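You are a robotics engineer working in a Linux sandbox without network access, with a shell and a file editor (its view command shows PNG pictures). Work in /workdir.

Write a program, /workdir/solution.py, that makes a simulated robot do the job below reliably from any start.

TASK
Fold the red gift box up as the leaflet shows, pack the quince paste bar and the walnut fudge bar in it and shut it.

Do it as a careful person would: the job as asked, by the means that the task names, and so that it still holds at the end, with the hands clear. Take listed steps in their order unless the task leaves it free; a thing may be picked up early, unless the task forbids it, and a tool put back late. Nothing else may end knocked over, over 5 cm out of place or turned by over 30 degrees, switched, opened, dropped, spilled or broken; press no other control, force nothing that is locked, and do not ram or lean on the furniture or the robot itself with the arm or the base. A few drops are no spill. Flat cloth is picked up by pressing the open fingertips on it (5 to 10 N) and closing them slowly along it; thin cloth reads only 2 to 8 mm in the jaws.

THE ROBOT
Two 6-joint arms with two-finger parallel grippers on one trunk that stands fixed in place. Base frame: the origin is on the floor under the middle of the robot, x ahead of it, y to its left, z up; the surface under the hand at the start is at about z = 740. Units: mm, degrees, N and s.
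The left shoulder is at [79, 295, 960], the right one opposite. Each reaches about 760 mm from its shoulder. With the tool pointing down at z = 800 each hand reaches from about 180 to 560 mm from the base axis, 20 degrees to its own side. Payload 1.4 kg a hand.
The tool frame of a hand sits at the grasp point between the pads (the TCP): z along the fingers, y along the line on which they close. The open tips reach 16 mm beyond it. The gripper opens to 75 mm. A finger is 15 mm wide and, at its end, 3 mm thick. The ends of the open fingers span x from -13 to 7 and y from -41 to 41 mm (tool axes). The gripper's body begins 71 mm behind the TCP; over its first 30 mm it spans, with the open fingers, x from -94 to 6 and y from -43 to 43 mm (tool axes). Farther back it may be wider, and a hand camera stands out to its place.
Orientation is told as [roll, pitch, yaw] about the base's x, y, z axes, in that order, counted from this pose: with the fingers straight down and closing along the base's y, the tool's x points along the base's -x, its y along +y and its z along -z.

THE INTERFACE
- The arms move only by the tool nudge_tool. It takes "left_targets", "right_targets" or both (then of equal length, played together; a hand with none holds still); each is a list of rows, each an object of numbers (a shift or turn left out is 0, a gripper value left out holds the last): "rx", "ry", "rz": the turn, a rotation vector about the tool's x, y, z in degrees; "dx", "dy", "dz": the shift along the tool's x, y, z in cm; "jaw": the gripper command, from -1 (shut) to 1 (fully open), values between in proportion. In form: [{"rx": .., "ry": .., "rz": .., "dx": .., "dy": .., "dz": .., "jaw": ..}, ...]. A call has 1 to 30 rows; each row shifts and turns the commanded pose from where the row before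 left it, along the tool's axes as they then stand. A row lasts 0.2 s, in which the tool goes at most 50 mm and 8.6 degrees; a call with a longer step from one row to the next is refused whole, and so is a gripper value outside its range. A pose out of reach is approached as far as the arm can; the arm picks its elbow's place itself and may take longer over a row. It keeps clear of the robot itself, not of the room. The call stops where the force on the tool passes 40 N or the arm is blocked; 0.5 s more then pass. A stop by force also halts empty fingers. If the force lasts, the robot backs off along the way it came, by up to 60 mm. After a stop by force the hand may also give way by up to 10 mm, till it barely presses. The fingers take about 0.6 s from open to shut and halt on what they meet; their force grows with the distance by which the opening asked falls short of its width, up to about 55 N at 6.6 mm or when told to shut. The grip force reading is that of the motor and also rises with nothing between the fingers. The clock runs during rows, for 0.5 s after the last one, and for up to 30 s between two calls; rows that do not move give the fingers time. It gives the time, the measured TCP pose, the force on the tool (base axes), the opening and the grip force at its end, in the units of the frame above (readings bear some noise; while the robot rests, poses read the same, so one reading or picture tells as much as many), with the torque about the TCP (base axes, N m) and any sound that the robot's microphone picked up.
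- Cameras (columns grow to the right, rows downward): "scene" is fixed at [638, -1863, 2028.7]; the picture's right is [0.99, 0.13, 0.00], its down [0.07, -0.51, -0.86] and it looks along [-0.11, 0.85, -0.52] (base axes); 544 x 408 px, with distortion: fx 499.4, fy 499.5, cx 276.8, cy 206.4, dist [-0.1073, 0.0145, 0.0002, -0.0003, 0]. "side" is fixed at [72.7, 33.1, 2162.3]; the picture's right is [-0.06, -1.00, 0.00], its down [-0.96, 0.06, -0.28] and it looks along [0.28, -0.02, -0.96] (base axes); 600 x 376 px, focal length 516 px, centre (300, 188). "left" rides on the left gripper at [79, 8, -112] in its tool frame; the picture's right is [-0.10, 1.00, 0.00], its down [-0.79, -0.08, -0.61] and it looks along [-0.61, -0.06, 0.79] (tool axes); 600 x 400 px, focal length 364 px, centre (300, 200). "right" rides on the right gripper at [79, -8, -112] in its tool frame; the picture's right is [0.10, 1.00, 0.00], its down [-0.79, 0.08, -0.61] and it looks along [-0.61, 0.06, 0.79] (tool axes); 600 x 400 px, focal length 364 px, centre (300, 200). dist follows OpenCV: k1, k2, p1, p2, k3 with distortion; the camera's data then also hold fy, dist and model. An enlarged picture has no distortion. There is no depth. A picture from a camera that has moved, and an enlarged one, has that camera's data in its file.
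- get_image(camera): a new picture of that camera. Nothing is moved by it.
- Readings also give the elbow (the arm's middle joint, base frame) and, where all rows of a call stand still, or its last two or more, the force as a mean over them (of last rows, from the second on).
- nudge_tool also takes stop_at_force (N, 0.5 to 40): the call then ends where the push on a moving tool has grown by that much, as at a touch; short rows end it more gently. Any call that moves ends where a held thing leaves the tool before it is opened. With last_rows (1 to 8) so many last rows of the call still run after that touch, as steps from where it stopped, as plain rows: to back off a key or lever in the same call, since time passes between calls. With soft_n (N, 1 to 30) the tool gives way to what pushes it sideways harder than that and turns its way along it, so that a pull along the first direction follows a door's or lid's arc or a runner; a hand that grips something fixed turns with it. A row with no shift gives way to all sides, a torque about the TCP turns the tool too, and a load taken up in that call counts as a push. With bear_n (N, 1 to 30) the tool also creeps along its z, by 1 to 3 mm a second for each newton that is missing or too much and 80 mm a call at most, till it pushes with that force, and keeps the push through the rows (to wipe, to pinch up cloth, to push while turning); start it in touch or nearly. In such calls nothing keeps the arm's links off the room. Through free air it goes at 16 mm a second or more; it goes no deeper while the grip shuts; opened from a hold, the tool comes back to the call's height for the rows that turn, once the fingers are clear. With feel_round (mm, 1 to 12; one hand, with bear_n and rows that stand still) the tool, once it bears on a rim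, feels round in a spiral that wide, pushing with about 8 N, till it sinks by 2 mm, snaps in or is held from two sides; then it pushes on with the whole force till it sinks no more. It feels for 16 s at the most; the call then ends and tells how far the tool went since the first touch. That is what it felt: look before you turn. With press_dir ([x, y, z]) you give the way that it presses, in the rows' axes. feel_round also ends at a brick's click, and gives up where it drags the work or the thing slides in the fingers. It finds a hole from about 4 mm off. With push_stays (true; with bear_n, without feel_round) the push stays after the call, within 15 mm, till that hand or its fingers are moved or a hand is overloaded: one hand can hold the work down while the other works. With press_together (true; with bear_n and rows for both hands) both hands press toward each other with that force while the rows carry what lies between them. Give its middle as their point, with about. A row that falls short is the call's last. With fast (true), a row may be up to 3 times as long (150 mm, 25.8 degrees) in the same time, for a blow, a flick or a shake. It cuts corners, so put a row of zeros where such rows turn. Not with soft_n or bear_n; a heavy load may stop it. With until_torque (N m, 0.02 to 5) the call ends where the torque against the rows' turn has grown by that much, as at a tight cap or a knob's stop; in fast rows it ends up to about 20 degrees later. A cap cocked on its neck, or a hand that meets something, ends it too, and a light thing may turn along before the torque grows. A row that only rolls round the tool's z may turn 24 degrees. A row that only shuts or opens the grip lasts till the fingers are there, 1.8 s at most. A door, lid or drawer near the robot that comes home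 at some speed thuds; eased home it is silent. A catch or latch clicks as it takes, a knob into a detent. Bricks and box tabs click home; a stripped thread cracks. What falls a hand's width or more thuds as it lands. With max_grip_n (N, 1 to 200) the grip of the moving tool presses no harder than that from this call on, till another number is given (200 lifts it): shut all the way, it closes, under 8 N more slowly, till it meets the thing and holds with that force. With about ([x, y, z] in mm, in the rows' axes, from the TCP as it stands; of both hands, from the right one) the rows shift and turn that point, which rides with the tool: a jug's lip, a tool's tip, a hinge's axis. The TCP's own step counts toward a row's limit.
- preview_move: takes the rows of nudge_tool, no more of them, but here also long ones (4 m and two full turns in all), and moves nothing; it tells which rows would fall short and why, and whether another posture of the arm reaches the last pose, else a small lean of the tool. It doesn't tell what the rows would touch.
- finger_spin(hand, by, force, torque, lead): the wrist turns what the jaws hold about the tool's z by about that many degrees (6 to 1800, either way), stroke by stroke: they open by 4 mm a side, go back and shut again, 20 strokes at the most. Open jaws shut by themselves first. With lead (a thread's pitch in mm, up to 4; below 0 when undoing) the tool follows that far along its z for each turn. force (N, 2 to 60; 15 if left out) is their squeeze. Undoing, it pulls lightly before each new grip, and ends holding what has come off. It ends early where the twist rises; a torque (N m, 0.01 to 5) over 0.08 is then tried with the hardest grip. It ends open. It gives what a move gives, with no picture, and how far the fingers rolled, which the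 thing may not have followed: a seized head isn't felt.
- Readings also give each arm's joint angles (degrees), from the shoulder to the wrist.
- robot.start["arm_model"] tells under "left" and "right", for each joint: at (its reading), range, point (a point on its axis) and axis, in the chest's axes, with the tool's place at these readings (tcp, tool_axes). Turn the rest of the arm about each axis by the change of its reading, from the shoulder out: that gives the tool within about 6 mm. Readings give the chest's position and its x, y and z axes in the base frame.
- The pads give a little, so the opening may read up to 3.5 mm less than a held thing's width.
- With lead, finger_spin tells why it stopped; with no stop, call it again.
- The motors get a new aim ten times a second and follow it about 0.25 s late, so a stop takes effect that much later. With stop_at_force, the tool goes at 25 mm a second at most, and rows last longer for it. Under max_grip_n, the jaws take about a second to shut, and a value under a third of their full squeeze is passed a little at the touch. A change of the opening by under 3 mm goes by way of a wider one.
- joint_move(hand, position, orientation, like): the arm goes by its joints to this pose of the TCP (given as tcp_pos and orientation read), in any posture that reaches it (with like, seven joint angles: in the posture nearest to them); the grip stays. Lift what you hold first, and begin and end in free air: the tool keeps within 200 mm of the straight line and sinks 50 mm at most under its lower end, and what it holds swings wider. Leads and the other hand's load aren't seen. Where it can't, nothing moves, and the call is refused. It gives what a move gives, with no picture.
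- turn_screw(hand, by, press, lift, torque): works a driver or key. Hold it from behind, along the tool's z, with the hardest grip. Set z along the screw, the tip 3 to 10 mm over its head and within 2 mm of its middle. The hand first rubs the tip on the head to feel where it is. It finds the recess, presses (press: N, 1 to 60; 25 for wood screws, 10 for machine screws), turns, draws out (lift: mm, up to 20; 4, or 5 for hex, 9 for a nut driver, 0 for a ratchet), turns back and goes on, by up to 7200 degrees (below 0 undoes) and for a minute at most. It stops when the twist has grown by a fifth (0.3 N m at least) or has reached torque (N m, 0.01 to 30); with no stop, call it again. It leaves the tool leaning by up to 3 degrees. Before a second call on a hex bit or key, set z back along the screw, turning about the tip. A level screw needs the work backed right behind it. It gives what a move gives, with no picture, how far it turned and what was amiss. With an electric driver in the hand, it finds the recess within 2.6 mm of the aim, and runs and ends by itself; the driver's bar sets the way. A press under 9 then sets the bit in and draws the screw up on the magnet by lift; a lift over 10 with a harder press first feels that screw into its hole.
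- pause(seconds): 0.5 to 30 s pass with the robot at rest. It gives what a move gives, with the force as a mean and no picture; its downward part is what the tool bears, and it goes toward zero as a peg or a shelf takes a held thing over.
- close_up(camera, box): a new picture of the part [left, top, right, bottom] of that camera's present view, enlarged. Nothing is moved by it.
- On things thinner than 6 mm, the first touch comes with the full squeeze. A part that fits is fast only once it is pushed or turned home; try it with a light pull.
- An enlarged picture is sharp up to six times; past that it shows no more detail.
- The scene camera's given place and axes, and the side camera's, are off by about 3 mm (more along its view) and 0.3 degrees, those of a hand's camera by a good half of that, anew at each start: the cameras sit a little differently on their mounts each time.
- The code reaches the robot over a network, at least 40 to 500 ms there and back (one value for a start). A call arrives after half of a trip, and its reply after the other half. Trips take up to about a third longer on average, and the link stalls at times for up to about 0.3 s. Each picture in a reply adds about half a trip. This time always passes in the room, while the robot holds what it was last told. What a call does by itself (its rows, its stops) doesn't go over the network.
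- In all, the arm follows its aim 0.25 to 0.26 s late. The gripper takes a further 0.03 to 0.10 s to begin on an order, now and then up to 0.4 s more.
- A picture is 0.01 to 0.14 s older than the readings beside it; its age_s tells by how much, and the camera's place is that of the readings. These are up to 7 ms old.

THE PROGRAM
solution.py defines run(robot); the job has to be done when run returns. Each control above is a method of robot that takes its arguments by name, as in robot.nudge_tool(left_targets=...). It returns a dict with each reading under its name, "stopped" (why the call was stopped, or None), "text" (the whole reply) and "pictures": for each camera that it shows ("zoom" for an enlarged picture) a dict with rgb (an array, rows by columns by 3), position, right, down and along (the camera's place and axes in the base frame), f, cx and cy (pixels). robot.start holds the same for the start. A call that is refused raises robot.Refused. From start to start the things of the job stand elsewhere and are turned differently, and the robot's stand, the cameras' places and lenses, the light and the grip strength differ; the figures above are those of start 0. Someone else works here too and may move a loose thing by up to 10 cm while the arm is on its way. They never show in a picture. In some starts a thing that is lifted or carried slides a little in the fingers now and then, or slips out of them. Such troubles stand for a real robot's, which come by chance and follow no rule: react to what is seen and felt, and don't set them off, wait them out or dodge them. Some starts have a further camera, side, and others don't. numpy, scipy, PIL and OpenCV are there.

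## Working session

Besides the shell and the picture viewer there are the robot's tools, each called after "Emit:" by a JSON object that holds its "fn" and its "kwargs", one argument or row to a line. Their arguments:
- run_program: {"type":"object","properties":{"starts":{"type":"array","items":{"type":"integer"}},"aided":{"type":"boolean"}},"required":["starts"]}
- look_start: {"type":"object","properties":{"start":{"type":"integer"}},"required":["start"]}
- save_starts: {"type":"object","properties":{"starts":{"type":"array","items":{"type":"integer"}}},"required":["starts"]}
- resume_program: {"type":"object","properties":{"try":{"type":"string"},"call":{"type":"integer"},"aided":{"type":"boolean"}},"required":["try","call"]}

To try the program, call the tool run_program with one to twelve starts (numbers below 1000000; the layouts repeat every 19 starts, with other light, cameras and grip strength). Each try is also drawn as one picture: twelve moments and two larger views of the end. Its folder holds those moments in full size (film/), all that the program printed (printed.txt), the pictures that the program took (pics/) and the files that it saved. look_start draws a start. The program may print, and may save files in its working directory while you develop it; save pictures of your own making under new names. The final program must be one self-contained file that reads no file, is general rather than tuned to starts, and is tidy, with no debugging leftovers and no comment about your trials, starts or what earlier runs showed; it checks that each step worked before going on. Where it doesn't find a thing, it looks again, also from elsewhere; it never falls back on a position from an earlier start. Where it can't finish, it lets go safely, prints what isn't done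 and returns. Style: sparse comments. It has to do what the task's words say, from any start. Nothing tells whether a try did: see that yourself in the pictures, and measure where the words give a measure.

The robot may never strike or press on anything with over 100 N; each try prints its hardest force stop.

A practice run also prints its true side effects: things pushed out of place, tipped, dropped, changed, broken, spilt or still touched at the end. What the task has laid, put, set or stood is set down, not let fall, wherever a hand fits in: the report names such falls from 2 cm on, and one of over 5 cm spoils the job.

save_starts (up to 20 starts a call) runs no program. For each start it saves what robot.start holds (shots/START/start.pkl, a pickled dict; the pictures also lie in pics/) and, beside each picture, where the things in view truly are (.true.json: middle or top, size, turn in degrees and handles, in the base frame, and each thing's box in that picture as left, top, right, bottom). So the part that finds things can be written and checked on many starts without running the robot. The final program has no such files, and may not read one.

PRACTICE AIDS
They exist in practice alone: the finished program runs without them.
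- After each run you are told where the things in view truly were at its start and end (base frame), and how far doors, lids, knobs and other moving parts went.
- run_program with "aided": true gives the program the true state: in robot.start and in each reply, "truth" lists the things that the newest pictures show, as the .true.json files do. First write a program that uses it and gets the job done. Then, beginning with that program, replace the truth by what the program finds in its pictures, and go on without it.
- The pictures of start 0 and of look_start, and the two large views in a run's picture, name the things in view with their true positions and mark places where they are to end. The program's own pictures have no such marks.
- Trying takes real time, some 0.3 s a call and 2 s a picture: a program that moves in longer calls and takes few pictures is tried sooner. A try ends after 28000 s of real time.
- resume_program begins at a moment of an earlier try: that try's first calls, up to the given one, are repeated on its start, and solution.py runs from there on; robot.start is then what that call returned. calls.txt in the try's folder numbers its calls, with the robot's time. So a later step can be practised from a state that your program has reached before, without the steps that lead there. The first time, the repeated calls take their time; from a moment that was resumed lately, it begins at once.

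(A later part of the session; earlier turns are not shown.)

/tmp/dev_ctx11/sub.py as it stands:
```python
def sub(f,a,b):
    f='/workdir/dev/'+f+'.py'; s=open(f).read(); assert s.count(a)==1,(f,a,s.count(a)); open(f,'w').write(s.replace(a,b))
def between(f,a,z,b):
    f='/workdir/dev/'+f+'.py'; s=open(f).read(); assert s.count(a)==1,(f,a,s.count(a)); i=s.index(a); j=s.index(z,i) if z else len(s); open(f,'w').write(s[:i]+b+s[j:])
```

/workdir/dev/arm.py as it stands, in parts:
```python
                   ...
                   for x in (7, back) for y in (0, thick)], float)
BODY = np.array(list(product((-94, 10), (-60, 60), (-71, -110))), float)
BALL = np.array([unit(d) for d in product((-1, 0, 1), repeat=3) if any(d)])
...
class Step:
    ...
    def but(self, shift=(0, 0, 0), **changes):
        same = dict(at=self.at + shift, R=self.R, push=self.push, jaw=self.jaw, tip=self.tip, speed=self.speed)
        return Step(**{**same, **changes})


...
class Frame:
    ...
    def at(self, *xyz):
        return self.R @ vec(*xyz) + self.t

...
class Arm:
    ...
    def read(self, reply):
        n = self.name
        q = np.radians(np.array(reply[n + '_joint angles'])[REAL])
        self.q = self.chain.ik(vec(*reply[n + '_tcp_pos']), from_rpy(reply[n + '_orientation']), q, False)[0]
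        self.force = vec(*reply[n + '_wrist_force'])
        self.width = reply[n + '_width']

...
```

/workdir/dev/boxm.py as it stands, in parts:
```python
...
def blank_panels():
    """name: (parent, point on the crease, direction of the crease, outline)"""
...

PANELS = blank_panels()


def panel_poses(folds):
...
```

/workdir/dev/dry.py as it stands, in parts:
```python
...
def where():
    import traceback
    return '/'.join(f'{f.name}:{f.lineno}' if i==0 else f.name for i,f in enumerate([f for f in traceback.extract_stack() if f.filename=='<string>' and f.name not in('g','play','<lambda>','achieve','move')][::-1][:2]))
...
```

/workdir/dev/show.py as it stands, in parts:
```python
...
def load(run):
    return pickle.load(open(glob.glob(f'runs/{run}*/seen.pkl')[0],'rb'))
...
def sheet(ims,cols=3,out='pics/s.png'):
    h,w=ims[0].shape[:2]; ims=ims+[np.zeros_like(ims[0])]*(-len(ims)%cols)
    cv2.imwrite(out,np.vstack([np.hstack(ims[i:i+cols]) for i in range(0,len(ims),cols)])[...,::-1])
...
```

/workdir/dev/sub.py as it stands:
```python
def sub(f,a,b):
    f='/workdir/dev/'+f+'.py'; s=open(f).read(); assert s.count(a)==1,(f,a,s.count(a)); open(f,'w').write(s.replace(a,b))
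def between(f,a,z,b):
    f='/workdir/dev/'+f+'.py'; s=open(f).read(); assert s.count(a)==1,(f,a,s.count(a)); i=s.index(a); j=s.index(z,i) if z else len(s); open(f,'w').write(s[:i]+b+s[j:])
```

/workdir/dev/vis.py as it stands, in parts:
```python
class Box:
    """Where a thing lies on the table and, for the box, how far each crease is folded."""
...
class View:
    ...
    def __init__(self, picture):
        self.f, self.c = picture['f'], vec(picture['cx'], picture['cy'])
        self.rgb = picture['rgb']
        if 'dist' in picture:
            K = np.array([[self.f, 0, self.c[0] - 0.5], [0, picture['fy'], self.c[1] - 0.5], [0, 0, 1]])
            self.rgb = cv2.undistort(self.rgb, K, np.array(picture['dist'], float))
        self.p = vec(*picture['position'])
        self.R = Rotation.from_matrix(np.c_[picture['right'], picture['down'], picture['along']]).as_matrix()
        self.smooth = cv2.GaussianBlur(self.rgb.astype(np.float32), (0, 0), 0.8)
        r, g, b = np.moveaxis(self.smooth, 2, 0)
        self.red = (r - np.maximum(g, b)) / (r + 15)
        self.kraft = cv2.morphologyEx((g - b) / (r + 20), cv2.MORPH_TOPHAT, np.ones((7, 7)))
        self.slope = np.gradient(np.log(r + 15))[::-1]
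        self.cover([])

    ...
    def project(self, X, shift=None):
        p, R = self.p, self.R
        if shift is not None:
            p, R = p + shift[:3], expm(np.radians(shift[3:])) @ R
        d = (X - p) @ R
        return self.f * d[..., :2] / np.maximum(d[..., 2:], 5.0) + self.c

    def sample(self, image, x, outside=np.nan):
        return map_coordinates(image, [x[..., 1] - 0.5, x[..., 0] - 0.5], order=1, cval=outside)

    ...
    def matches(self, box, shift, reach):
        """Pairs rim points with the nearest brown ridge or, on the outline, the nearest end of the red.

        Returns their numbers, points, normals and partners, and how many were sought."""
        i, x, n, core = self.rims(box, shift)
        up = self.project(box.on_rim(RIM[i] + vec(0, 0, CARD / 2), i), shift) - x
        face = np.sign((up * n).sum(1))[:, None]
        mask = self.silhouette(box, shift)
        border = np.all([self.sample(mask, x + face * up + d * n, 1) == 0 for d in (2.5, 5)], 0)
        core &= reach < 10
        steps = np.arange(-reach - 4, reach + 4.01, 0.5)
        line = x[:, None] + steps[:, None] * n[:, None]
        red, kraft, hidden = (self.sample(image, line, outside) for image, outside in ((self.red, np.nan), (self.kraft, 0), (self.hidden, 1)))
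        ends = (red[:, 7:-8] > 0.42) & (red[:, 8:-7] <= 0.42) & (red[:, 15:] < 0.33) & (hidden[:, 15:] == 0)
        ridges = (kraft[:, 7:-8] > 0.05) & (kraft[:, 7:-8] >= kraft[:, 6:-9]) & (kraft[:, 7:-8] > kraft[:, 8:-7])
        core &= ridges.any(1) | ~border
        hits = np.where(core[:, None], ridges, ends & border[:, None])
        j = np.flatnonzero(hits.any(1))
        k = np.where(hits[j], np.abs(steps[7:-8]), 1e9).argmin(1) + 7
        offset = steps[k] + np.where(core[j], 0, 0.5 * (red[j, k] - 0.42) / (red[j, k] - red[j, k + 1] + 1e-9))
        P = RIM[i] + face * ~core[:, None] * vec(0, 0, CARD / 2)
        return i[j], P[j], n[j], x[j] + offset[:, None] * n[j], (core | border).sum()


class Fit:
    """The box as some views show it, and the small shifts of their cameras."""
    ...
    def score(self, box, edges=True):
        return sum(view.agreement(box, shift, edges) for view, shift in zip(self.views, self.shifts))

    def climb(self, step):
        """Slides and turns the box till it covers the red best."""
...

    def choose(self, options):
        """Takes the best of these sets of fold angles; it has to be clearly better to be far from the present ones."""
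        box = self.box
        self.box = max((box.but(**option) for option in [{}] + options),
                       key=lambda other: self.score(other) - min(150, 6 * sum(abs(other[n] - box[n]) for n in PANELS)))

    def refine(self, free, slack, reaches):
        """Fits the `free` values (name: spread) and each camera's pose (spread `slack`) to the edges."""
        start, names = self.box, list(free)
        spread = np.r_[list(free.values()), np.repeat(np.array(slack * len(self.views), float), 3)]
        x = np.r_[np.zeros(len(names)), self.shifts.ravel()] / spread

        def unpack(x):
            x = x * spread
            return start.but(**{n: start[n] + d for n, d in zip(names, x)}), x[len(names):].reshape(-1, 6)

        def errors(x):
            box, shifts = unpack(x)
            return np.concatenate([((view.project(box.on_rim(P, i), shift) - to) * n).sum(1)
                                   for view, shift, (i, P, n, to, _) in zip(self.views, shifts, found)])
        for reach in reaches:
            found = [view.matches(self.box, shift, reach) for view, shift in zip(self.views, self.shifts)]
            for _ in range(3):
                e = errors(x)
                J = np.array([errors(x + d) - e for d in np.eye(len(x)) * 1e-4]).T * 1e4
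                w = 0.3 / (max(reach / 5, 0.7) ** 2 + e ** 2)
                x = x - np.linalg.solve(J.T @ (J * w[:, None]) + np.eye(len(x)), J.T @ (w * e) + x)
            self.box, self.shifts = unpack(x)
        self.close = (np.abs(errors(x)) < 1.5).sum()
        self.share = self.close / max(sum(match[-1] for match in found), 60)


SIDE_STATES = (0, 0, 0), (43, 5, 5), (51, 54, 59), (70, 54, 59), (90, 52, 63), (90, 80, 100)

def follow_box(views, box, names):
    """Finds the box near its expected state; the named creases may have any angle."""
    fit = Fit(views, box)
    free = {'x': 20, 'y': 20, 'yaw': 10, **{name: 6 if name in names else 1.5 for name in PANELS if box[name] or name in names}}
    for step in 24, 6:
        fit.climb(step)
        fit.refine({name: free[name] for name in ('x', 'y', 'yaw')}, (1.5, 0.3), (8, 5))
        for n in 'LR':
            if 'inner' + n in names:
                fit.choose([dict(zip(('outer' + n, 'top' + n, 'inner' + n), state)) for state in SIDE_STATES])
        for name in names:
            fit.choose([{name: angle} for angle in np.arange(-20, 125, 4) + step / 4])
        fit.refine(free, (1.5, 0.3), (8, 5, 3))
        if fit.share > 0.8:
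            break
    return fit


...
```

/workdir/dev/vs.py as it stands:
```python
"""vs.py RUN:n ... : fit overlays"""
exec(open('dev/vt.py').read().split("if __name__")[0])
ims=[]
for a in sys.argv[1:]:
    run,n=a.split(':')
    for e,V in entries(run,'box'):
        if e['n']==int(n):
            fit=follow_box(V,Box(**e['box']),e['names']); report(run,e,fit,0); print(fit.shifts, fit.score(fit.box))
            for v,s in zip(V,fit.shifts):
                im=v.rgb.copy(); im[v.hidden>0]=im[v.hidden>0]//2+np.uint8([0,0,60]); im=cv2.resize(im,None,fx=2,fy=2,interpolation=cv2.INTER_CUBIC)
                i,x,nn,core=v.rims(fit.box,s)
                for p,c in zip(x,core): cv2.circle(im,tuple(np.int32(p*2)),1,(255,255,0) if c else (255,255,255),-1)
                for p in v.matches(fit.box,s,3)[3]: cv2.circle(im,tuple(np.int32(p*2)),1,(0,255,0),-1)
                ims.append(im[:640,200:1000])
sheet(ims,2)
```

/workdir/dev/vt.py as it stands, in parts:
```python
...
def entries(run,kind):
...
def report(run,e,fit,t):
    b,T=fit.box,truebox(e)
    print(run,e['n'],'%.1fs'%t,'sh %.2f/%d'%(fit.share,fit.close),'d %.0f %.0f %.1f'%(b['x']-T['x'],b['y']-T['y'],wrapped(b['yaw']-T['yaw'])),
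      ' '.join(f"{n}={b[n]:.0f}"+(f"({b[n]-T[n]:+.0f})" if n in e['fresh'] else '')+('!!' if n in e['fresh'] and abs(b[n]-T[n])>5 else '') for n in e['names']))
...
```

View /workdir/pics/s.png

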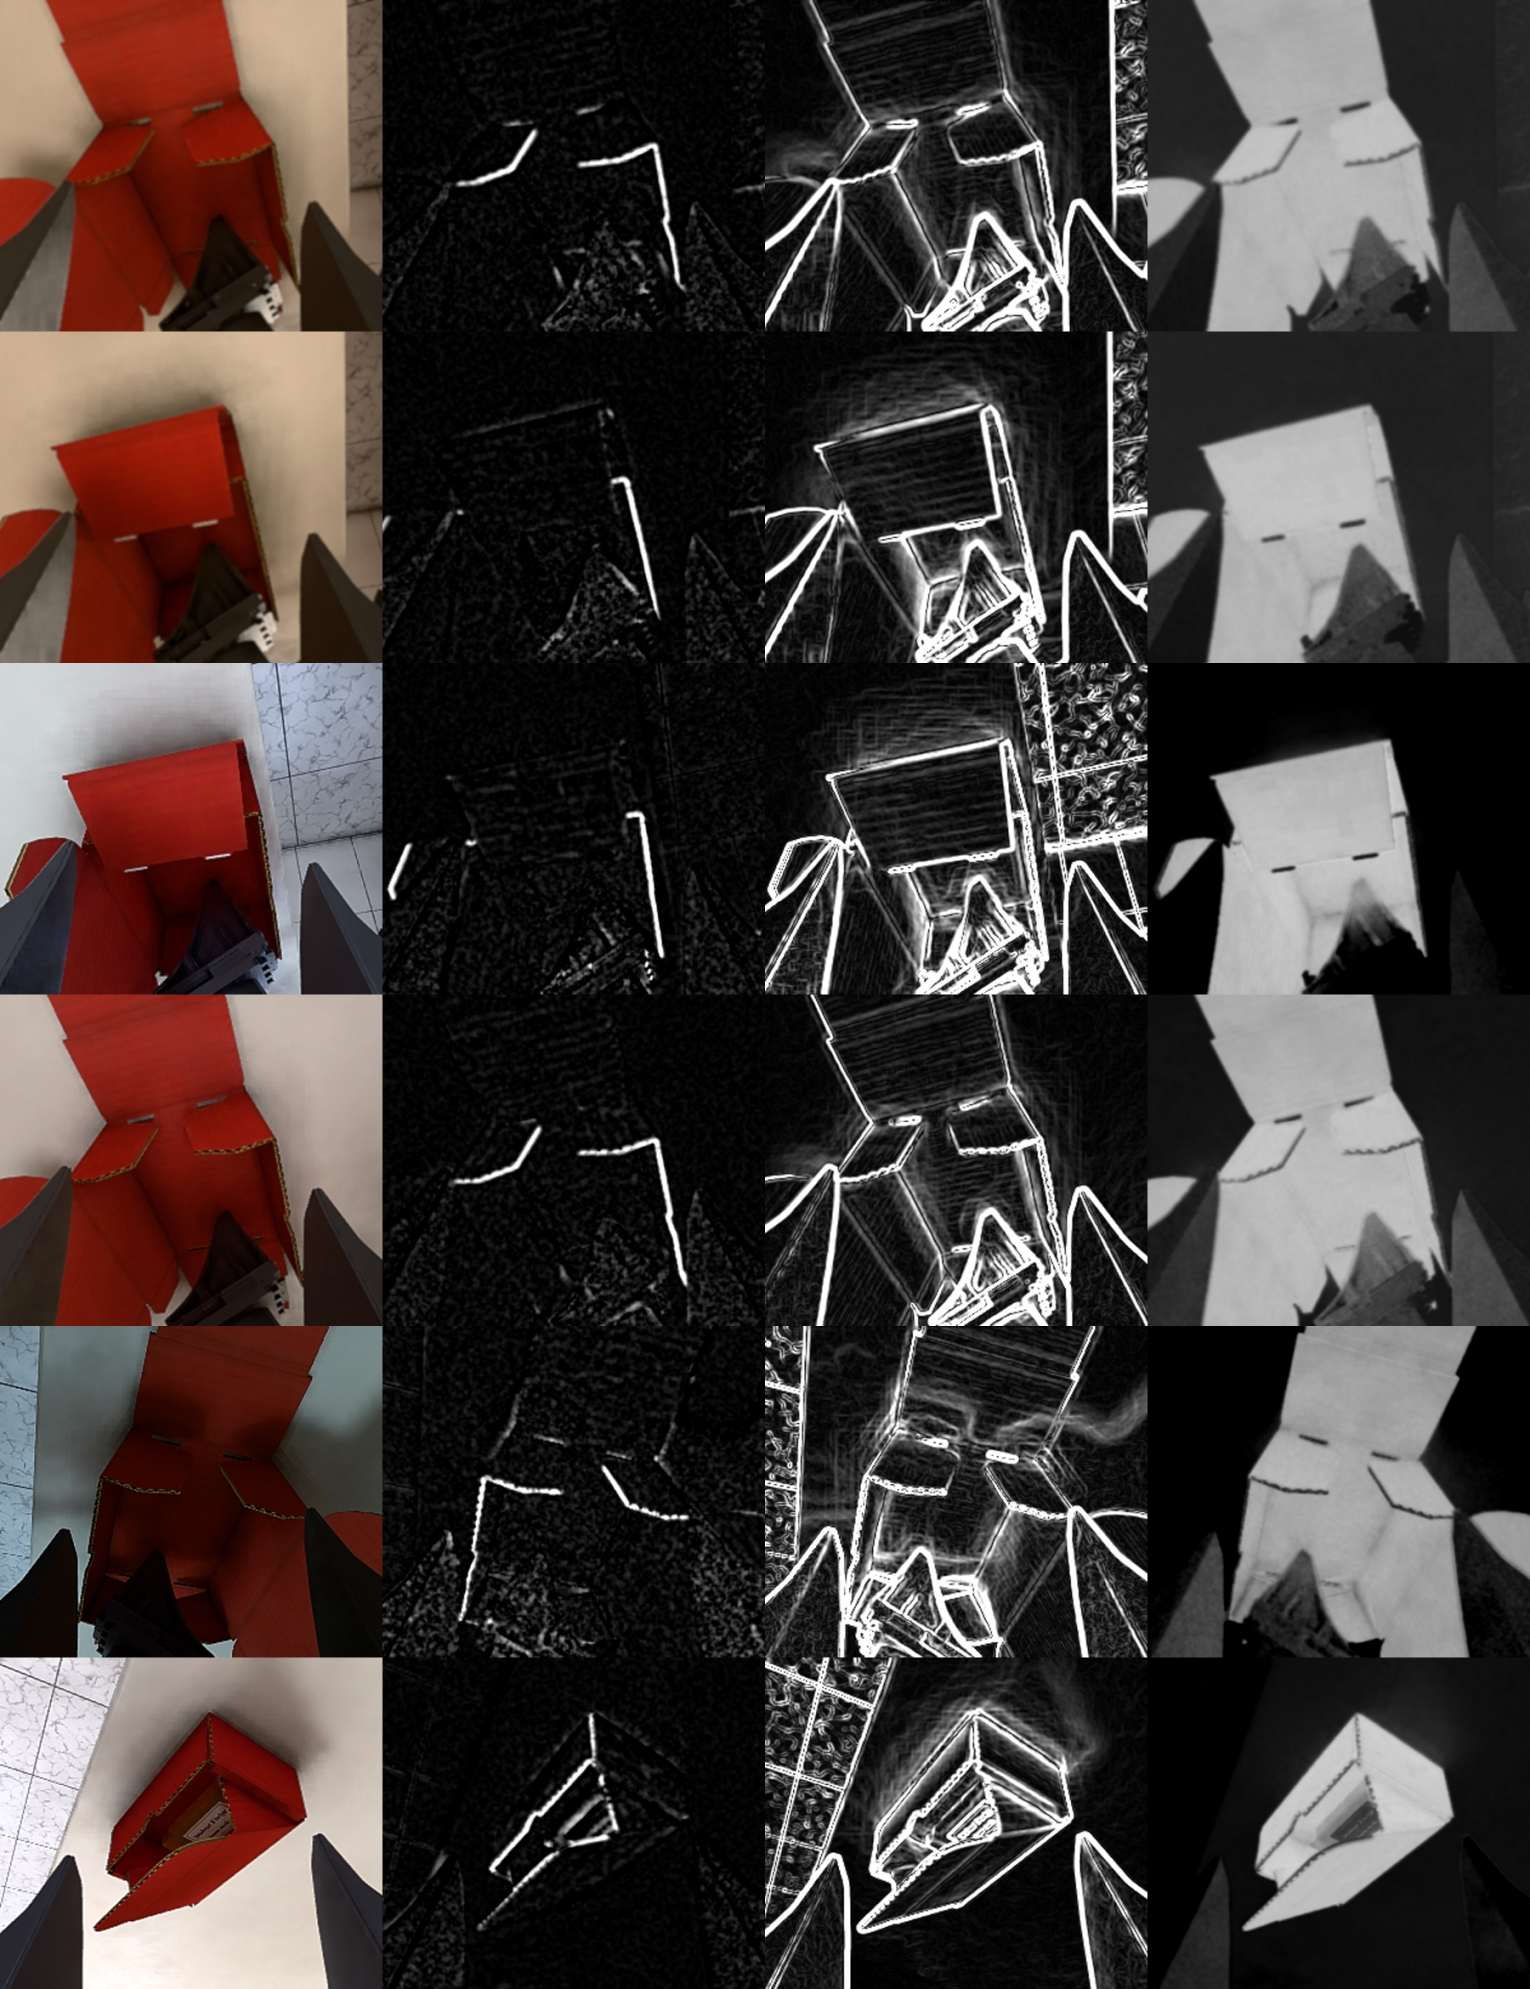

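```bash
cd /workdir; sed -i '2s/.*/exec(open("dev\/vt.py").read().split("\\nif __name__")[0])/' dev/vs.py; python3 dev/vs.py 083_start27:144 083_start27:176 083_start27:193 083_start26:163 && echo ok
```

```text
083_start27 144 0.0s sh 0.85/164 d 2 0 -0.1 front=85(-0) back=85(-0) outerL=56(-34)!! topL=47(-29)!! innerL=58(-44)!!
[[-0.  -0.   0.   0.1 -0.1 -0. ]] 30613.650505660196
083_start27 176 0.0s sh 0.65/200 d 5 7 -1.9 front=84(-1) back=86(+1) outerR=43 topR=11
[[-0.  -0.   2.7  0.6 -0.1 -0. ]] 31097.262632603775
083_start27 193 0.0s sh 0.66/149 d 3 2 -1.7 front=85(-0) back=86(+1) outerR=90(+0) topR=38 innerR=100(+1)
[[ 0.   0.   0.5  0.3  0.3 -0. ]] 28495.070326127632
083_start26 163 0.0s sh 0.83/184 d 4 4 -1.3 front=84(-1) back=86(+1) outerR=1(+1) topR=0 innerR=1
[[-0.  -0.   1.7  0.4 -0.1  0. ]] 38644.32213428491
ok
```

View /workdir/pics/s.png

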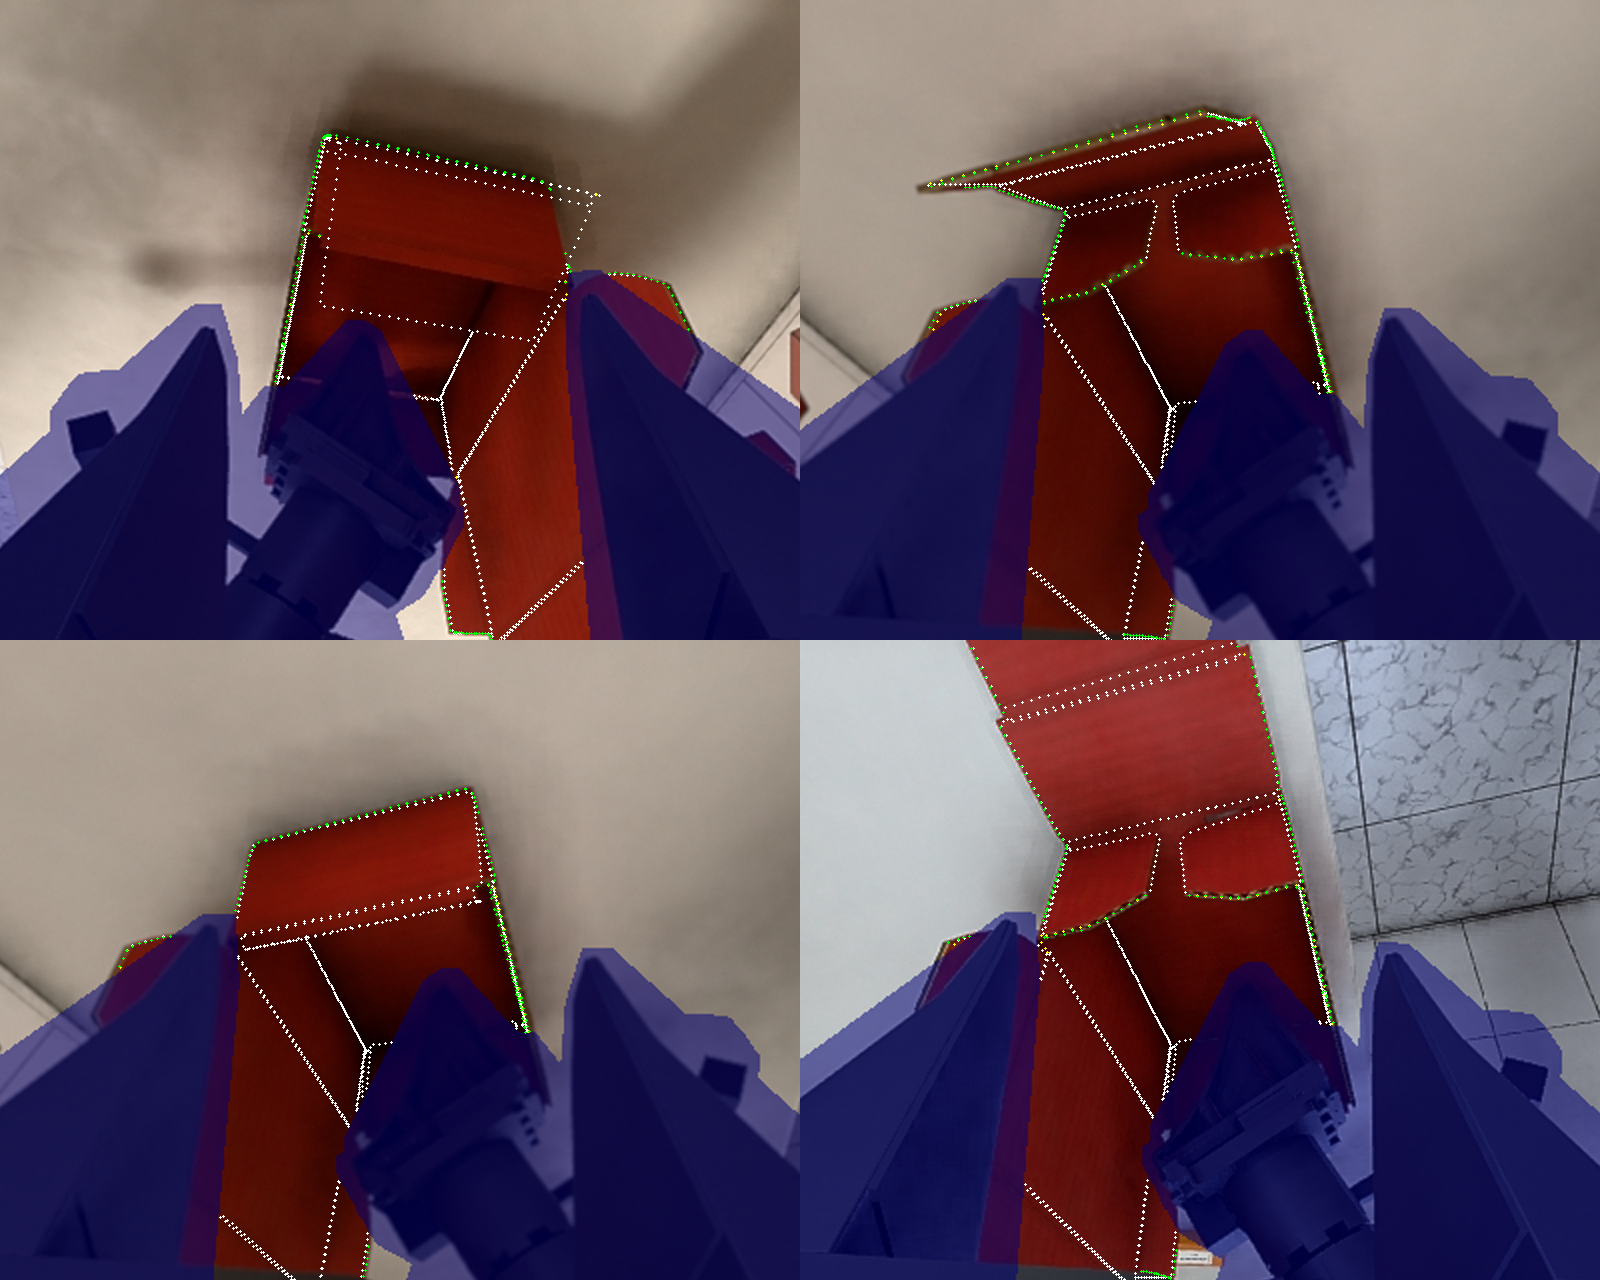

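```bash
cd /workdir; python3 - <<'P'
import pickle,glob,re
for f in sorted(glob.glob('runs/083_start*/log.pkl')):
    L=pickle.load(open(f,'rb'))
    print(f[5:16],[(i,m) for i,(n,k,r) in enumerate(L) for m in re.findall('heard: (.*)',r.get('text',''))])
exec(open('dev/sub.py').read())
sub('arm',"product((-94, 10), (-60, 60), (-71, -110))","product((-94, 12), (-60, 60), (-64, -110))")
between('vis',"SIDE_STATES = ","\n\nGRID",'''SIDE_STATES = (0, 0, 0), (43, 5, 5), (51, 54, 59), (90, 52, 63), (90, 80, 100)


def follow_box(views, box, names):
    """Finds the box near its expected state; the named creases may have any angle."""
    starts = [box]
    for n in 'LR':
        if 'inner' + n in names:
            starts = [box.but(**dict(zip(('outer' + n, 'top' + n, 'inner' + n), state))) for state in SIDE_STATES]
    fits = [Fit(views, start) for start in starts]
    place = {'x': 20, 'y': 20, 'yaw': 10}
    for fit in fits:
        fit.climb(24)
        fit.refine(place, (1.5, 0.3), (8, 5))
    fit = max(fits, key=lambda fit: fit.score(fit.box))
    for offset in 0, 2:
        for name in names:
            if 'inner' not in name:
                fit.scan(name, np.arange(-20, 125, 4) + offset)
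        fit.refine({**place, **{name: 6 if name in names else 1.5 for name in PANELS if fit.box[name] or name in names}}, (1.5, 0.3), (8, 5, 3))
        if fit.share > 0.8:
            break
        fit.climb(6)
    return fit
''')
between('vis',"    def choose(self","\n    def refine",'''    def scan(self, name, angles):
        """Takes the crease's best angle; it has to be clearly better to be far from the present one."""
        now = self.box[name]
        self.box = max((self.box.but(**{name: angle}) for angle in [now, *angles]),
                       key=lambda box: self.score(box) - min(120, 6 * abs(box[name] - now)))
''')
sub('vis',"        if fit.share > 0.8:\n            break\n        fit.climb(6)\n","        if fit.share > 0.8:\n            break\n")
P
sed -i "s/follow_box(V,Box(\*\*e\['box'\]),e\['names'\])/follow_box(V,Box(**e['box']),[n for n in e['names'] if 'top' not in n])/" dev/vt.py dev/vs.py
export OMP_NUM_THREADS=1; (python3 dev/vt.py 083_start27 083_start26 > /tmp/a.txt &  python3 dev/vt.py 083_start14 083_start21 083_start25 > /tmp/b.txt; wait); grep outer /tmp/a.txt; cat /tmp/b.txt
```

```text
083_start14 [(155, 'click, click'), (195, 'click, click')]
083_start21 [(158, 'click, click'), (199, 'click, click')]
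083_start25 [(154, 'click, click'), (186, 'click, click'), (232, 'thud'), (251, 'thud, thud')]
083_start26 [(153, 'click, click'), (206, 'click, click')]
083_start27 [(145, 'click, click'), (189, 'click, click')]
083_start37 []
27 123 2.2s sh 0.77/172 d 2 0 -0.3 front=87(+0) back=86(-0) outerL=44(+3) topL=11
27 144 2.0s sh 0.85/150 d 0 1 -0.3 front=86(+0) back=86(+0) outerL=89(-1) topL=80(+4) innerL=100(-3)
27 148 3.3s sh 0.80/151 d 1 1 -0.1 front=85(+0) back=86(+1) outerL=91(+1) topL=80(-5)!! innerL=100(+6)!!
27 154 1.9s sh 0.87/188 d 4 5 -1.1 front=85(-1) back=86(+0) outerR=-0(-0) topR=0 innerR=2
27 176 2.5s sh 0.73/193 d 5 4 -2.2 front=84(-2) back=87(+2) outerR=43 topR=11
27 193 3.7s sh 0.64/128 d 2 1 -1.5 front=85(+0) back=85(+0) outerR=90(+1) topR=80 innerR=100(+1)
26 144 1.3s sh 0.82/200 d 3 -2 0.8 front=86(-1) back=87(+1) outerL=43(+1) topL=10
26 157 1.8s sh 0.87/143 d 1 0 0.4 front=86(+0) back=87(+1) outerL=91(+1) topL=80(-0) innerL=100(+1)
26 163 2.1s sh 0.81/176 d 4 3 -1.3 front=84(-1) back=85(-1) outerR=1(+1) topR=0 innerR=1
26 176 2.3s sh 0.69/181 d 4 3 -1.3 front=84(-1) back=85(-0) outerR=43 topR=8
26 198 1.8s sh 0.92/151 d 2 1 -0.3 front=85(-0) back=85(-0) outerR=51 topR=54 innerR=59(-4)
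26 210 2.1s sh 0.92/134 d 2 0 -0.6 front=86(+0) back=85(-1) outerR=89(-1) topR=80 innerR=100(+2)
14 54 0.7s sh 0.77/564 d -1 -0 -0.6 
14 84 6.2s sh 0.71/512 d -1 -1 -0.1 back=86(+1) front=13(-0) lid=-8(-2) bearL=-14(-1) bearR=-11
14 99 7.5s sh 0.78/623 d 0 -2 -0.2 back=78(+1) front=85(+0) lid=-8(-1) fearL=-10(-0) fearR=-10(+0)
14 106 2.7s sh 0.93/712 d 1 -2 -0.3 back=74 front=85 lid=-5
14 117 1.5s sh 0.84/155 d 1 -2 0.5 front=74(+1) back=68(-1) fearR=106(+11)!! bearR=86(+1)
14 129 1.4s sh 0.92/186 d 1 -2 0.3 front=74(-0) back=68(+1) fearL=94(+0) bearL=86(+1)
14 146 1.2s sh 0.82/204 d 1 -3 0.6 front=85(-0) back=86(+0) outerL=43(+1) topL=10
14 159 2.9s sh 0.65/132 d -0 -0 -0.2 front=85(-0) back=87(+1) outerL=92(+2) topL=80(-1) innerL=100(+2)
14 165 2.3s sh 0.93/155 d 3 1 -0.6 front=86(+0) back=84(-1) outerR=0(-0) topR=0 innerR=1
14 178 1.4s sh 0.88/219 d 5 5 -1.1 front=85(-1) back=84(-1) outerR=43 topR=10
14 187 2.3s sh 0.85/161 d 4 -0 -1.7 front=84(-1) back=85(-0) outerR=50 topR=54 innerR=57(-1)
14 199 3.4s sh 0.73/138 d 3 0 -1.6 front=85(-1) back=86(+0) outerR=89(-1) topR=80(-2) innerR=100(+3)
14 203 0.7s sh 0.86/768 d -1 -0 0.1 
14 218 0.7s sh 0.86/759 d -2 0 0.0 
14 236 2.4s sh 0.87/765 d -1 -0 -0.0 back=84 lid=-6 tuck=-0(+1)
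14 252 2.3s sh 0.85/759 d -0 0 -0.0 back=84 lid=-5 tuck=-0(+1)
14 267 2.9s sh 0.85/795 d -1 0 0.0 back=86 lid=-5 tuck=3(+2) wingL=91(+1)
14 282 2.9s sh 0.86/832 d -1 -1 0.1 back=86 lid=-5 tuck=4(+3) wingR=88(-1)
14 293 2.3s sh 0.85/952 d 0 -0 -0.5 back=86 lid=-3 tuck=58(-1)
14 303 1.8s sh 0.88/683 d -1 -1 -0.7 back=92 lid=83
21 45 0.6s sh 0.85/626 d 0 -0 0.5 
21 52 0.4s sh 0.83/570 d 1 -1 -0.1 
21 82 3.4s sh 0.86/613 d 1 -2 -0.2 back=87(+1) front=10(-3) lid=-0(-1) bearL=-13 bearR=-14(-1)
21 98 3.7s sh 0.90/699 d -1 1 -0.4 back=75(-1) front=89(+1) lid=0(+0) fearL=-14(+0) fearR=-12(+2)
21 105 2.1s sh 0.94/704 d 2 0 0.6 back=74 front=87 lid=1(+1)
21 116 1.4s sh 0.98/181 d 2 2 0.3 front=76(-0) back=67(-1) fearR=89(-1) bearR=85(-1)
21 128 1.3s sh 0.97/201 d 2 -1 1.1 front=76(+0) back=68(-0) fearL=92(-0) bearL=87(+0)
21 145 2.9s sh 0.77/210 d 2 0 1.1 front=88(-0) back=87(+0) outerL=44(+0) topL=7
21 162 3.0s sh 0.74/150 d 2 1 1.8 front=86(-1) back=87(+1) outerL=92(+2) topL=80(-2) innerL=100(+2)
21 168 1.9s sh 0.84/177 d 3 2 -0.7 front=86(-1) back=87(+1) outerR=1(+1) topR=0 innerR=1
21 181 1.3s sh 0.82/198 d 4 3 -0.9 front=85(-1) back=88(+2) outerR=44 topR=9
21 203 1.9s sh 0.90/120 d 1 -1 0.5 front=87(+0) back=87(+0) outerR=90(-0) topR=80 innerR=100(+2)
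21 207 0.8s sh 0.87/805 d -0 0 0.5 
21 228 1.0s sh 0.86/802 d -1 -0 0.6 
21 246 1.5s sh 0.02/14 d 451 221 -40.5 
21 261 1.3s sh 0.25/215 d 51 -33 2.2 
21 276 1.5s sh 0.18/147 d 56 -37 1.5 
21 291 1.2s sh 0.17/136 d 55 -39 1.1 
21 306 1.4s sh 0.20/156 d 61 -24 0.6 
25 43 1.0s sh 0.78/532 d 1 -1 -0.8 
25 73 3.4s sh 0.85/602 d 1 -4 -0.6 back=86(+0) front=12(-2) lid=-2(-1) bearL=-12 bearR=-13(-0)
25 89 3.3s sh 0.94/752 d -0 -0 -0.7 back=74(-1) front=88(+1) lid=-0(+0) fearL=-13(+0) fearR=-11(+3)
25 96 2.2s sh 0.94/695 d 1 -1 -0.0 back=73 front=87 lid=0(+1)
25 107 1.4s sh 0.97/193 d 2 2 -0.6 front=76(-0) back=66(-1) fearR=91(+0) bearR=84(-1)
25 119 1.6s sh 0.95/190 d -0 -4 -0.1 front=75(-0) back=66(-0) fearL=91(-1) bearL=87(-0)
25 136 2.1s sh 0.77/166 d 1 -5 0.2 front=87(-1) back=86(+0) outerL=43 topL=11
25 158 1.9s sh 0.88/126 d -0 -2 -0.6 front=87(+0) back=85(+0) outerL=89(-0) topL=80(-2) innerL=100(+2)
25 164 1.9s sh 0.94/209 d 2 1 -0.5 front=88(+0) back=84(-0) outerR=-1(-1) topR=0 innerR=1
25 177 1.3s sh 0.88/245 d 5 5 -0.9 front=87(-0) back=83(-1) outerR=42 topR=11
25 190 1.7s sh 0.89/191 d 2 -0 -0.8 front=86(+0) back=85(-0) outerR=89(-0) topR=80 innerR=100(+4)
25 194 0.6s sh 0.86/796 d 0 -0 -0.4 
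25 221 1.1s sh 0.93/481 d 1 -2 -0.6 
25 240 1.3s sh 0.88/672 d 0 -4 -0.4 
25 257 1.2s sh 0.88/650 d -1 -4 -0.1 
25 271 1.2s sh 0.10/55 d -20 100 -22.3 
```

```bash
cd /workdir; python3 - <<'P'
exec(open('dev/sub.py').read())
sub('vis',"        self.red = (r - np.maximum(g, b)) / (r + 15)\n","        self.excess = r - np.maximum(g, b)\n        self.red = self.excess / (r + 15)\n")
sub('vis',"        offset = steps[k] + np.where(core[j], 0, 0.5 * (red[j, k] - 0.42) / (red[j, k] - red[j, k + 1] + 1e-9))\n",
'''        window = steps[k, None] + np.arange(-2, 3.1, 0.5)
        fall = np.maximum(-np.diff(self.sample(self.excess, x[j, None] + window[..., None] * n[j, None], 0)), 1e-6) ** 2
        offset = np.where(core[j], steps[k], (fall * (window[:, 1:] - 0.25)).sum(1) / fall.sum(1))
''')
P
cat > /tmp/st.py <<'P'
import sys,re,numpy as np
G={}
for l in sys.stdin:
    m=re.match(r'(\d+) (\d+) \S+ sh (\S+)/(\d+) d (\S+) (\S+) (\S+)(.*)',l)
    if not m or float(m[3])<.4: continue
    k='two' if int(m[4])>330 else 'pinR' if 'rR' in m[8] else 'pinL'
    G.setdefault(k,[]).append([float(m[i]) for i in (3,5,6,7)])
    for n,d in re.findall(r'(\w+)=\S+?\((\S+?)\)',m[8]): G.setdefault(n.rstrip('LR'),[]).append([float(d)])
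for k,v in G.items(): v=np.array(v); print(k,len(v),'mean',v.mean(0).round(2),'sd',v.std(0).round(2),'min',v.min(0),'max',v.max(0))
P
cat /tmp/a.txt /tmp/b.txt | python3 /tmp/st.py | head -12
export OMP_NUM_THREADS=1; (python3 dev/vt.py 083_start27 083_start26 > /tmp/a.txt &  python3 dev/vt.py 083_start14 083_start21 083_start25 > /tmp/b.txt; wait); echo; cat /tmp/a.txt /tmp/b.txt | python3 /tmp/st.py;  cat /tmp/a.txt /tmp/b.txt | grep "outerR\|!!"
```

```text
two 54 mean [ 0.86  0.39 -0.37 -0.24] sd [0.05 1.1  1.52 0.38] min [ 0.71 -2.   -4.   -0.9 ] max [0.94 3.   3.   0.6 ]
back 48 mean [0.02] sd [0.8] min [-1.] max [2.]
front 48 mean [-0.35] sd [0.95] min [-3.] max [2.]
lid 18 mean [-0.5] sd [0.96] min [-2.] max [1.]
bear 15 mean [-0.27] sd [0.68] min [-1.] max [1.]
fear 20 mean [0.85] sd [2.57] min [-1.] max [11.]
pinR 22 mean [ 0.86  2.95  1.77 -0.77] sd [0.09 1.22 1.91 0.68] min [ 0.64  1.   -2.   -2.2 ] max [0.98 5.   5.   0.5 ]
pinL 16 mean [ 0.84  1.19 -1.06  0.34] sd [0.09 0.88 1.75 0.61] min [ 0.65 -0.   -5.   -0.6 ] max [0.97 3.   1.   1.8 ]
outer 20 mean [0.5] sd [1.07] min [-1.] max [3.]
top 7 mean [-1.14] sd [2.53] min [-5.] max [4.]
inner 13 mean [1.31] sd [2.58] min [-4.] max [6.]
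tuck 15 mean [1.47] sd [1.71] min [-2.] max [4.]

two 54 mean [ 0.87  0.52 -0.41 -0.24] sd [0.05 1.1  1.31 0.38] min [ 0.73 -2.   -2.   -0.8 ] max [0.95 3.   3.   0.8 ]
back 48 mean [-0.02] sd [0.63] min [-1.] max [1.]
front 48 mean [-0.15] sd [0.96] min [-3.] max [2.]
lid 18 mean [-0.56] sd [0.76] min [-2.] max [1.]
bear 15 mean [-0.47] sd [0.62] min [-1.] max [1.]
fear 20 mean [0.7] sd [2.9] min [-1.] max [12.]
pinR 22 mean [ 0.84  2.45  1.05 -0.65] sd [0.12 1.34 1.99 0.7 ] min [ 0.62 -1.   -2.   -1.9 ] max [0.97 5.   5.   0.5 ]
pinL 16 mean [ 0.86  1.   -1.12  0.26] sd [0.09 1.22 1.22 0.5 ] min [ 0.65 -1.   -4.   -0.6 ] max [0.97 3.   1.   1.2 ]
outer 20 mean [0.1] sd [0.99] min [-1.] max [2.]
top 7 mean [-1.14] sd [2.53] min [-5.] max [4.]
inner 13 mean [1.38] sd [2.53] min [-4.] max [6.]
tuck 15 mean [1.13] sd [0.96] min [-1.] max [3.]
wing 6 mean [-0.33] sd [0.47] min [-1.] max [-0.]
27 148 2.3s sh 0.89/135 d 1 0 -0.1 front=86(+0) back=85(-0) outerL=89(-1) topL=80(-5)!! innerL=100(+6)!!
27 154 2.2s sh 0.90/193 d 4 4 -1.3 front=85(-1) back=86(+0) outerR=1(+1) topR=0 innerR=1
27 176 2.7s sh 0.64/175 d 4 4 -1.5 front=85(-1) back=86(+1) outerR=43 topR=11
27 193 3.7s sh 0.64/128 d 2 1 -1.5 front=85(-0) back=86(+0) outerR=90(+1) topR=80 innerR=100(+1)
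26 163 3.0s sh 0.83/173 d 3 2 -1.5 front=85(-1) back=85(-0) outerR=2(+2) topR=0 innerR=0
26 176 3.5s sh 0.62/168 d 3 1 -0.9 front=85(-1) back=85(-0) outerR=44 topR=7
26 198 3.0s sh 0.93/151 d 2 -1 -0.4 front=86(+0) back=85(-0) outerR=51 topR=54 innerR=59(-4)
26 210 3.0s sh 0.94/132 d 2 -1 -0.5 front=86(+0) back=85(-0) outerR=88(-1) topR=80 innerR=100(+2)
14 117 1.7s sh 0.82/154 d 0 -2 0.5 front=75(+2) back=68(-1) fearR=108(+12)!! bearR=85(+1)
14 165 2.5s sh 0.93/156 d 2 1 -0.6 front=86(+0) back=84(-1) outerR=0(+0) topR=0 innerR=0
14 178 1.6s sh 0.88/220 d 5 5 -1.1 front=85(-1) back=84(-1) outerR=43 topR=9
14 187 2.4s sh 0.81/165 d 4 -0 -1.9 front=84(-1) back=85(-0) outerR=50 topR=54 innerR=58(-0)
14 199 3.5s sh 0.68/129 d 3 0 -1.4 front=86(-0) back=85(+0) outerR=89(-1) topR=80(-2) innerR=100(+3)
21 168 3.4s sh 0.93/149 d 2 -0 0.1 front=87(-0) back=87(+0) outerR=-0(-1) topR=0 innerR=0
21 181 3.0s sh 0.64/171 d 3 2 -0.4 front=86(-1) back=87(+1) outerR=44 topR=10
21 203 2.8s sh 0.89/120 d 2 -1 0.4 front=87(+0) back=87(+0) outerR=90(+0) topR=80 innerR=100(+2)
25 164 2.5s sh 0.93/208 d 2 1 -0.6 front=88(+0) back=84(-0) outerR=-0(-0) topR=0 innerR=0
25 177 1.9s sh 0.88/241 d 4 5 -0.9 front=87(-0) back=84(-1) outerR=43 topR=11
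25 190 3.0s sh 0.89/188 d 3 -0 -0.8 front=86(-0) back=85(-0) outerR=89(-1) topR=80 innerR=100(+4)
```

```bash
cd /workdir; python3 - <<'P'
exec(open('dev/sub.py').read())
sub('vis',"for name in PANELS if fit.box[name] or name in names}}","for name in CREASES}}")
sub('boxm',"PANELS = blank_panels()\n","PANELS = blank_panels()\nCREASES = list(PANELS)[1:]\n")
P
cat > dev/t43.py <<'P'
exec(open("dev/vt.py").read().split("\nif __name__")[0])
rng=np.random.default_rng(int(sys.argv[1][-2:]))
for run in sys.argv[1:]:
    for k,(e,V) in enumerate(entries(run,'box')):
        if k>18: break
        b=Box(**e['box']); a=rng.uniform(0,6.28)
        if len(V)==2: b=b.but(x=b['x']+100*np.cos(a),y=b['y']+100*np.sin(a),yaw=b['yaw']+rng.uniform(-30,30))
        names=[n for n in e['names'] if 'top' not in n]
        if names:
            n=names[-1] if 'inner' not in names[-1] else names[-2]; b=b.but(**{n:b[n]+rng.choice([-50,-25,25])}); 
        t=time.time(); fit=follow_box(V,b,names); report(run[-2:],e,fit,time.time()-t)
P
export OMP_NUM_THREADS=1; (python3 dev/t43.py 083_start27 083_start26 > /tmp/a.txt &  python3 dev/t43.py 083_start14 083_start21 083_start25 > /tmp/b.txt; wait); echo; cat /tmp/a.txt /tmp/b.txt | python3 /tmp/st.py;  cat /tmp/a.txt /tmp/b.txt | grep "sh 0.[0-6]\|!!"
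```

```text
two 47 mean [ 0.87  0.62 -0.36 -0.23] sd [0.05 1.04 1.3  0.41] min [ 0.73 -1.   -2.   -1.  ] max [0.96 3.   3.   0.8 ]
back 48 mean [0.02] sd [0.59] min [-1.] max [1.]
front 48 mean [-0.15] sd [0.82] min [-2.] max [2.]
lid 14 mean [-0.64] sd [0.72] min [-2.] max [1.]
bear 15 mean [-0.47] sd [0.5] min [-1.] max [0.]
fear 20 mean [0.8] sd [2.98] min [-1.] max [12.]
pinR 22 mean [ 0.84  2.45  0.95 -0.61] sd [0.11 1.44 1.89 0.74] min [ 0.61 -1.   -2.   -1.9 ] max [0.98 5.   5.   0.7 ]
pinL 16 mean [ 0.85  1.   -1.19  0.27] sd [0.09 1.22 1.24 0.5 ] min [ 0.65 -1.   -4.   -0.6 ] max [0.97 3.   1.   1.2 ]
outer 20 mean [0.1] sd [0.99] min [-1.] max [2.]
top 7 mean [-1.14] sd [2.53] min [-5.] max [4.]
inner 13 mean [1.38] sd [2.53] min [-4.] max [6.]
tuck 15 mean [1.47] sd [1.02] min [-1.] max [3.]
wing 6 mean [-0.33] sd [0.47] min [-1.] max [-0.]
27 148 2.2s sh 0.89/135 d 1 0 -0.1 front=86(+0) back=85(-0) outerL=89(-1) topL=80(-5)!! innerL=100(+6)!!
27 176 2.4s sh 0.64/176 d 4 4 -1.5 front=85(-1) back=86(+1) outerR=43 topR=10
27 193 3.5s sh 0.64/128 d 2 1 -1.5 front=85(-0) back=86(+0) outerR=90(+1) topR=80 innerR=100(+1)
26 176 2.6s sh 0.61/166 d 3 1 -1.1 front=85(-1) back=86(+0) outerR=44 topR=7
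14 117 1.6s sh 0.83/154 d 1 -2 0.4 front=74(+1) back=68(-1) fearR=108(+12)!! bearR=85(+0)
14 159 3.0s sh 0.65/126 d -0 -1 -0.3 front=85(-0) back=87(+1) outerL=91(+1) topL=80(-1) innerL=100(+2)
14 199 3.7s sh 0.68/129 d 3 0 -1.4 front=86(-0) back=85(+0) outerR=89(-1) topR=80(-2) innerR=100(+3)
21 181 2.6s sh 0.64/172 d 3 2 -0.4 front=86(-1) back=87(+1) outerR=44 topR=9
21 246 2.0s sh 0.12/50 d 424 240 88.8 
21 261 2.0s sh 0.25/213 d 53 -34 2.0 
21 276 1.8s sh 0.18/144 d 56 -40 1.3 
21 291 1.4s sh 0.17/141 d 55 -39 0.9 
21 306 1.9s sh 0.20/159 d 60 -23 0.8 
25 107 1.9s sh 0.83/157 d -1 -1 0.7 front=78(+2) back=66(-1) fearR=96(+5)!! bearR=85(+0)
25 221 1.3s sh 0.16/77 d -36 1 -35.5 
25 271 1.2s sh 0.10/55 d -21 98 -20.5 
```

```bash
cd /workdir; cat > dev/t44.py <<'P'
exec(open("dev/vt.py").read().split("\nif __name__")[0])
ims=[]
for run in ('083_start14','083_start25','083_start26','083_start27','083_start21'):
    for k,(e,V) in enumerate(entries(run,'bar')):
        if k<4 or (run[-2:]=='14' and k<6):
            v=V[0]; im=v.rgb.copy(); c,y=e['T'][e['names']]; b=Box(c[0],c[1],y)
            cv2.polylines(im,[np.int32(v.project(np.array([b.at(u,w,19) for u,w in((45,26),(45,-26),(-45,-26),(-45,26))]))*8-4)],True,(0,255,0),1,cv2.LINE_AA,3)
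            cv2.putText(im,f"{run[-2:]} {e['n']} {e['names'][:6]}",(5,25),0,.8,(0,255,0),2); ims.append(cv2.resize(im,None,fx=.62,fy=.62,interpolation=cv2.INTER_AREA))
sheet(ims[:20],4)
P
python3 dev/t44.py
```

```text
(no output)
```

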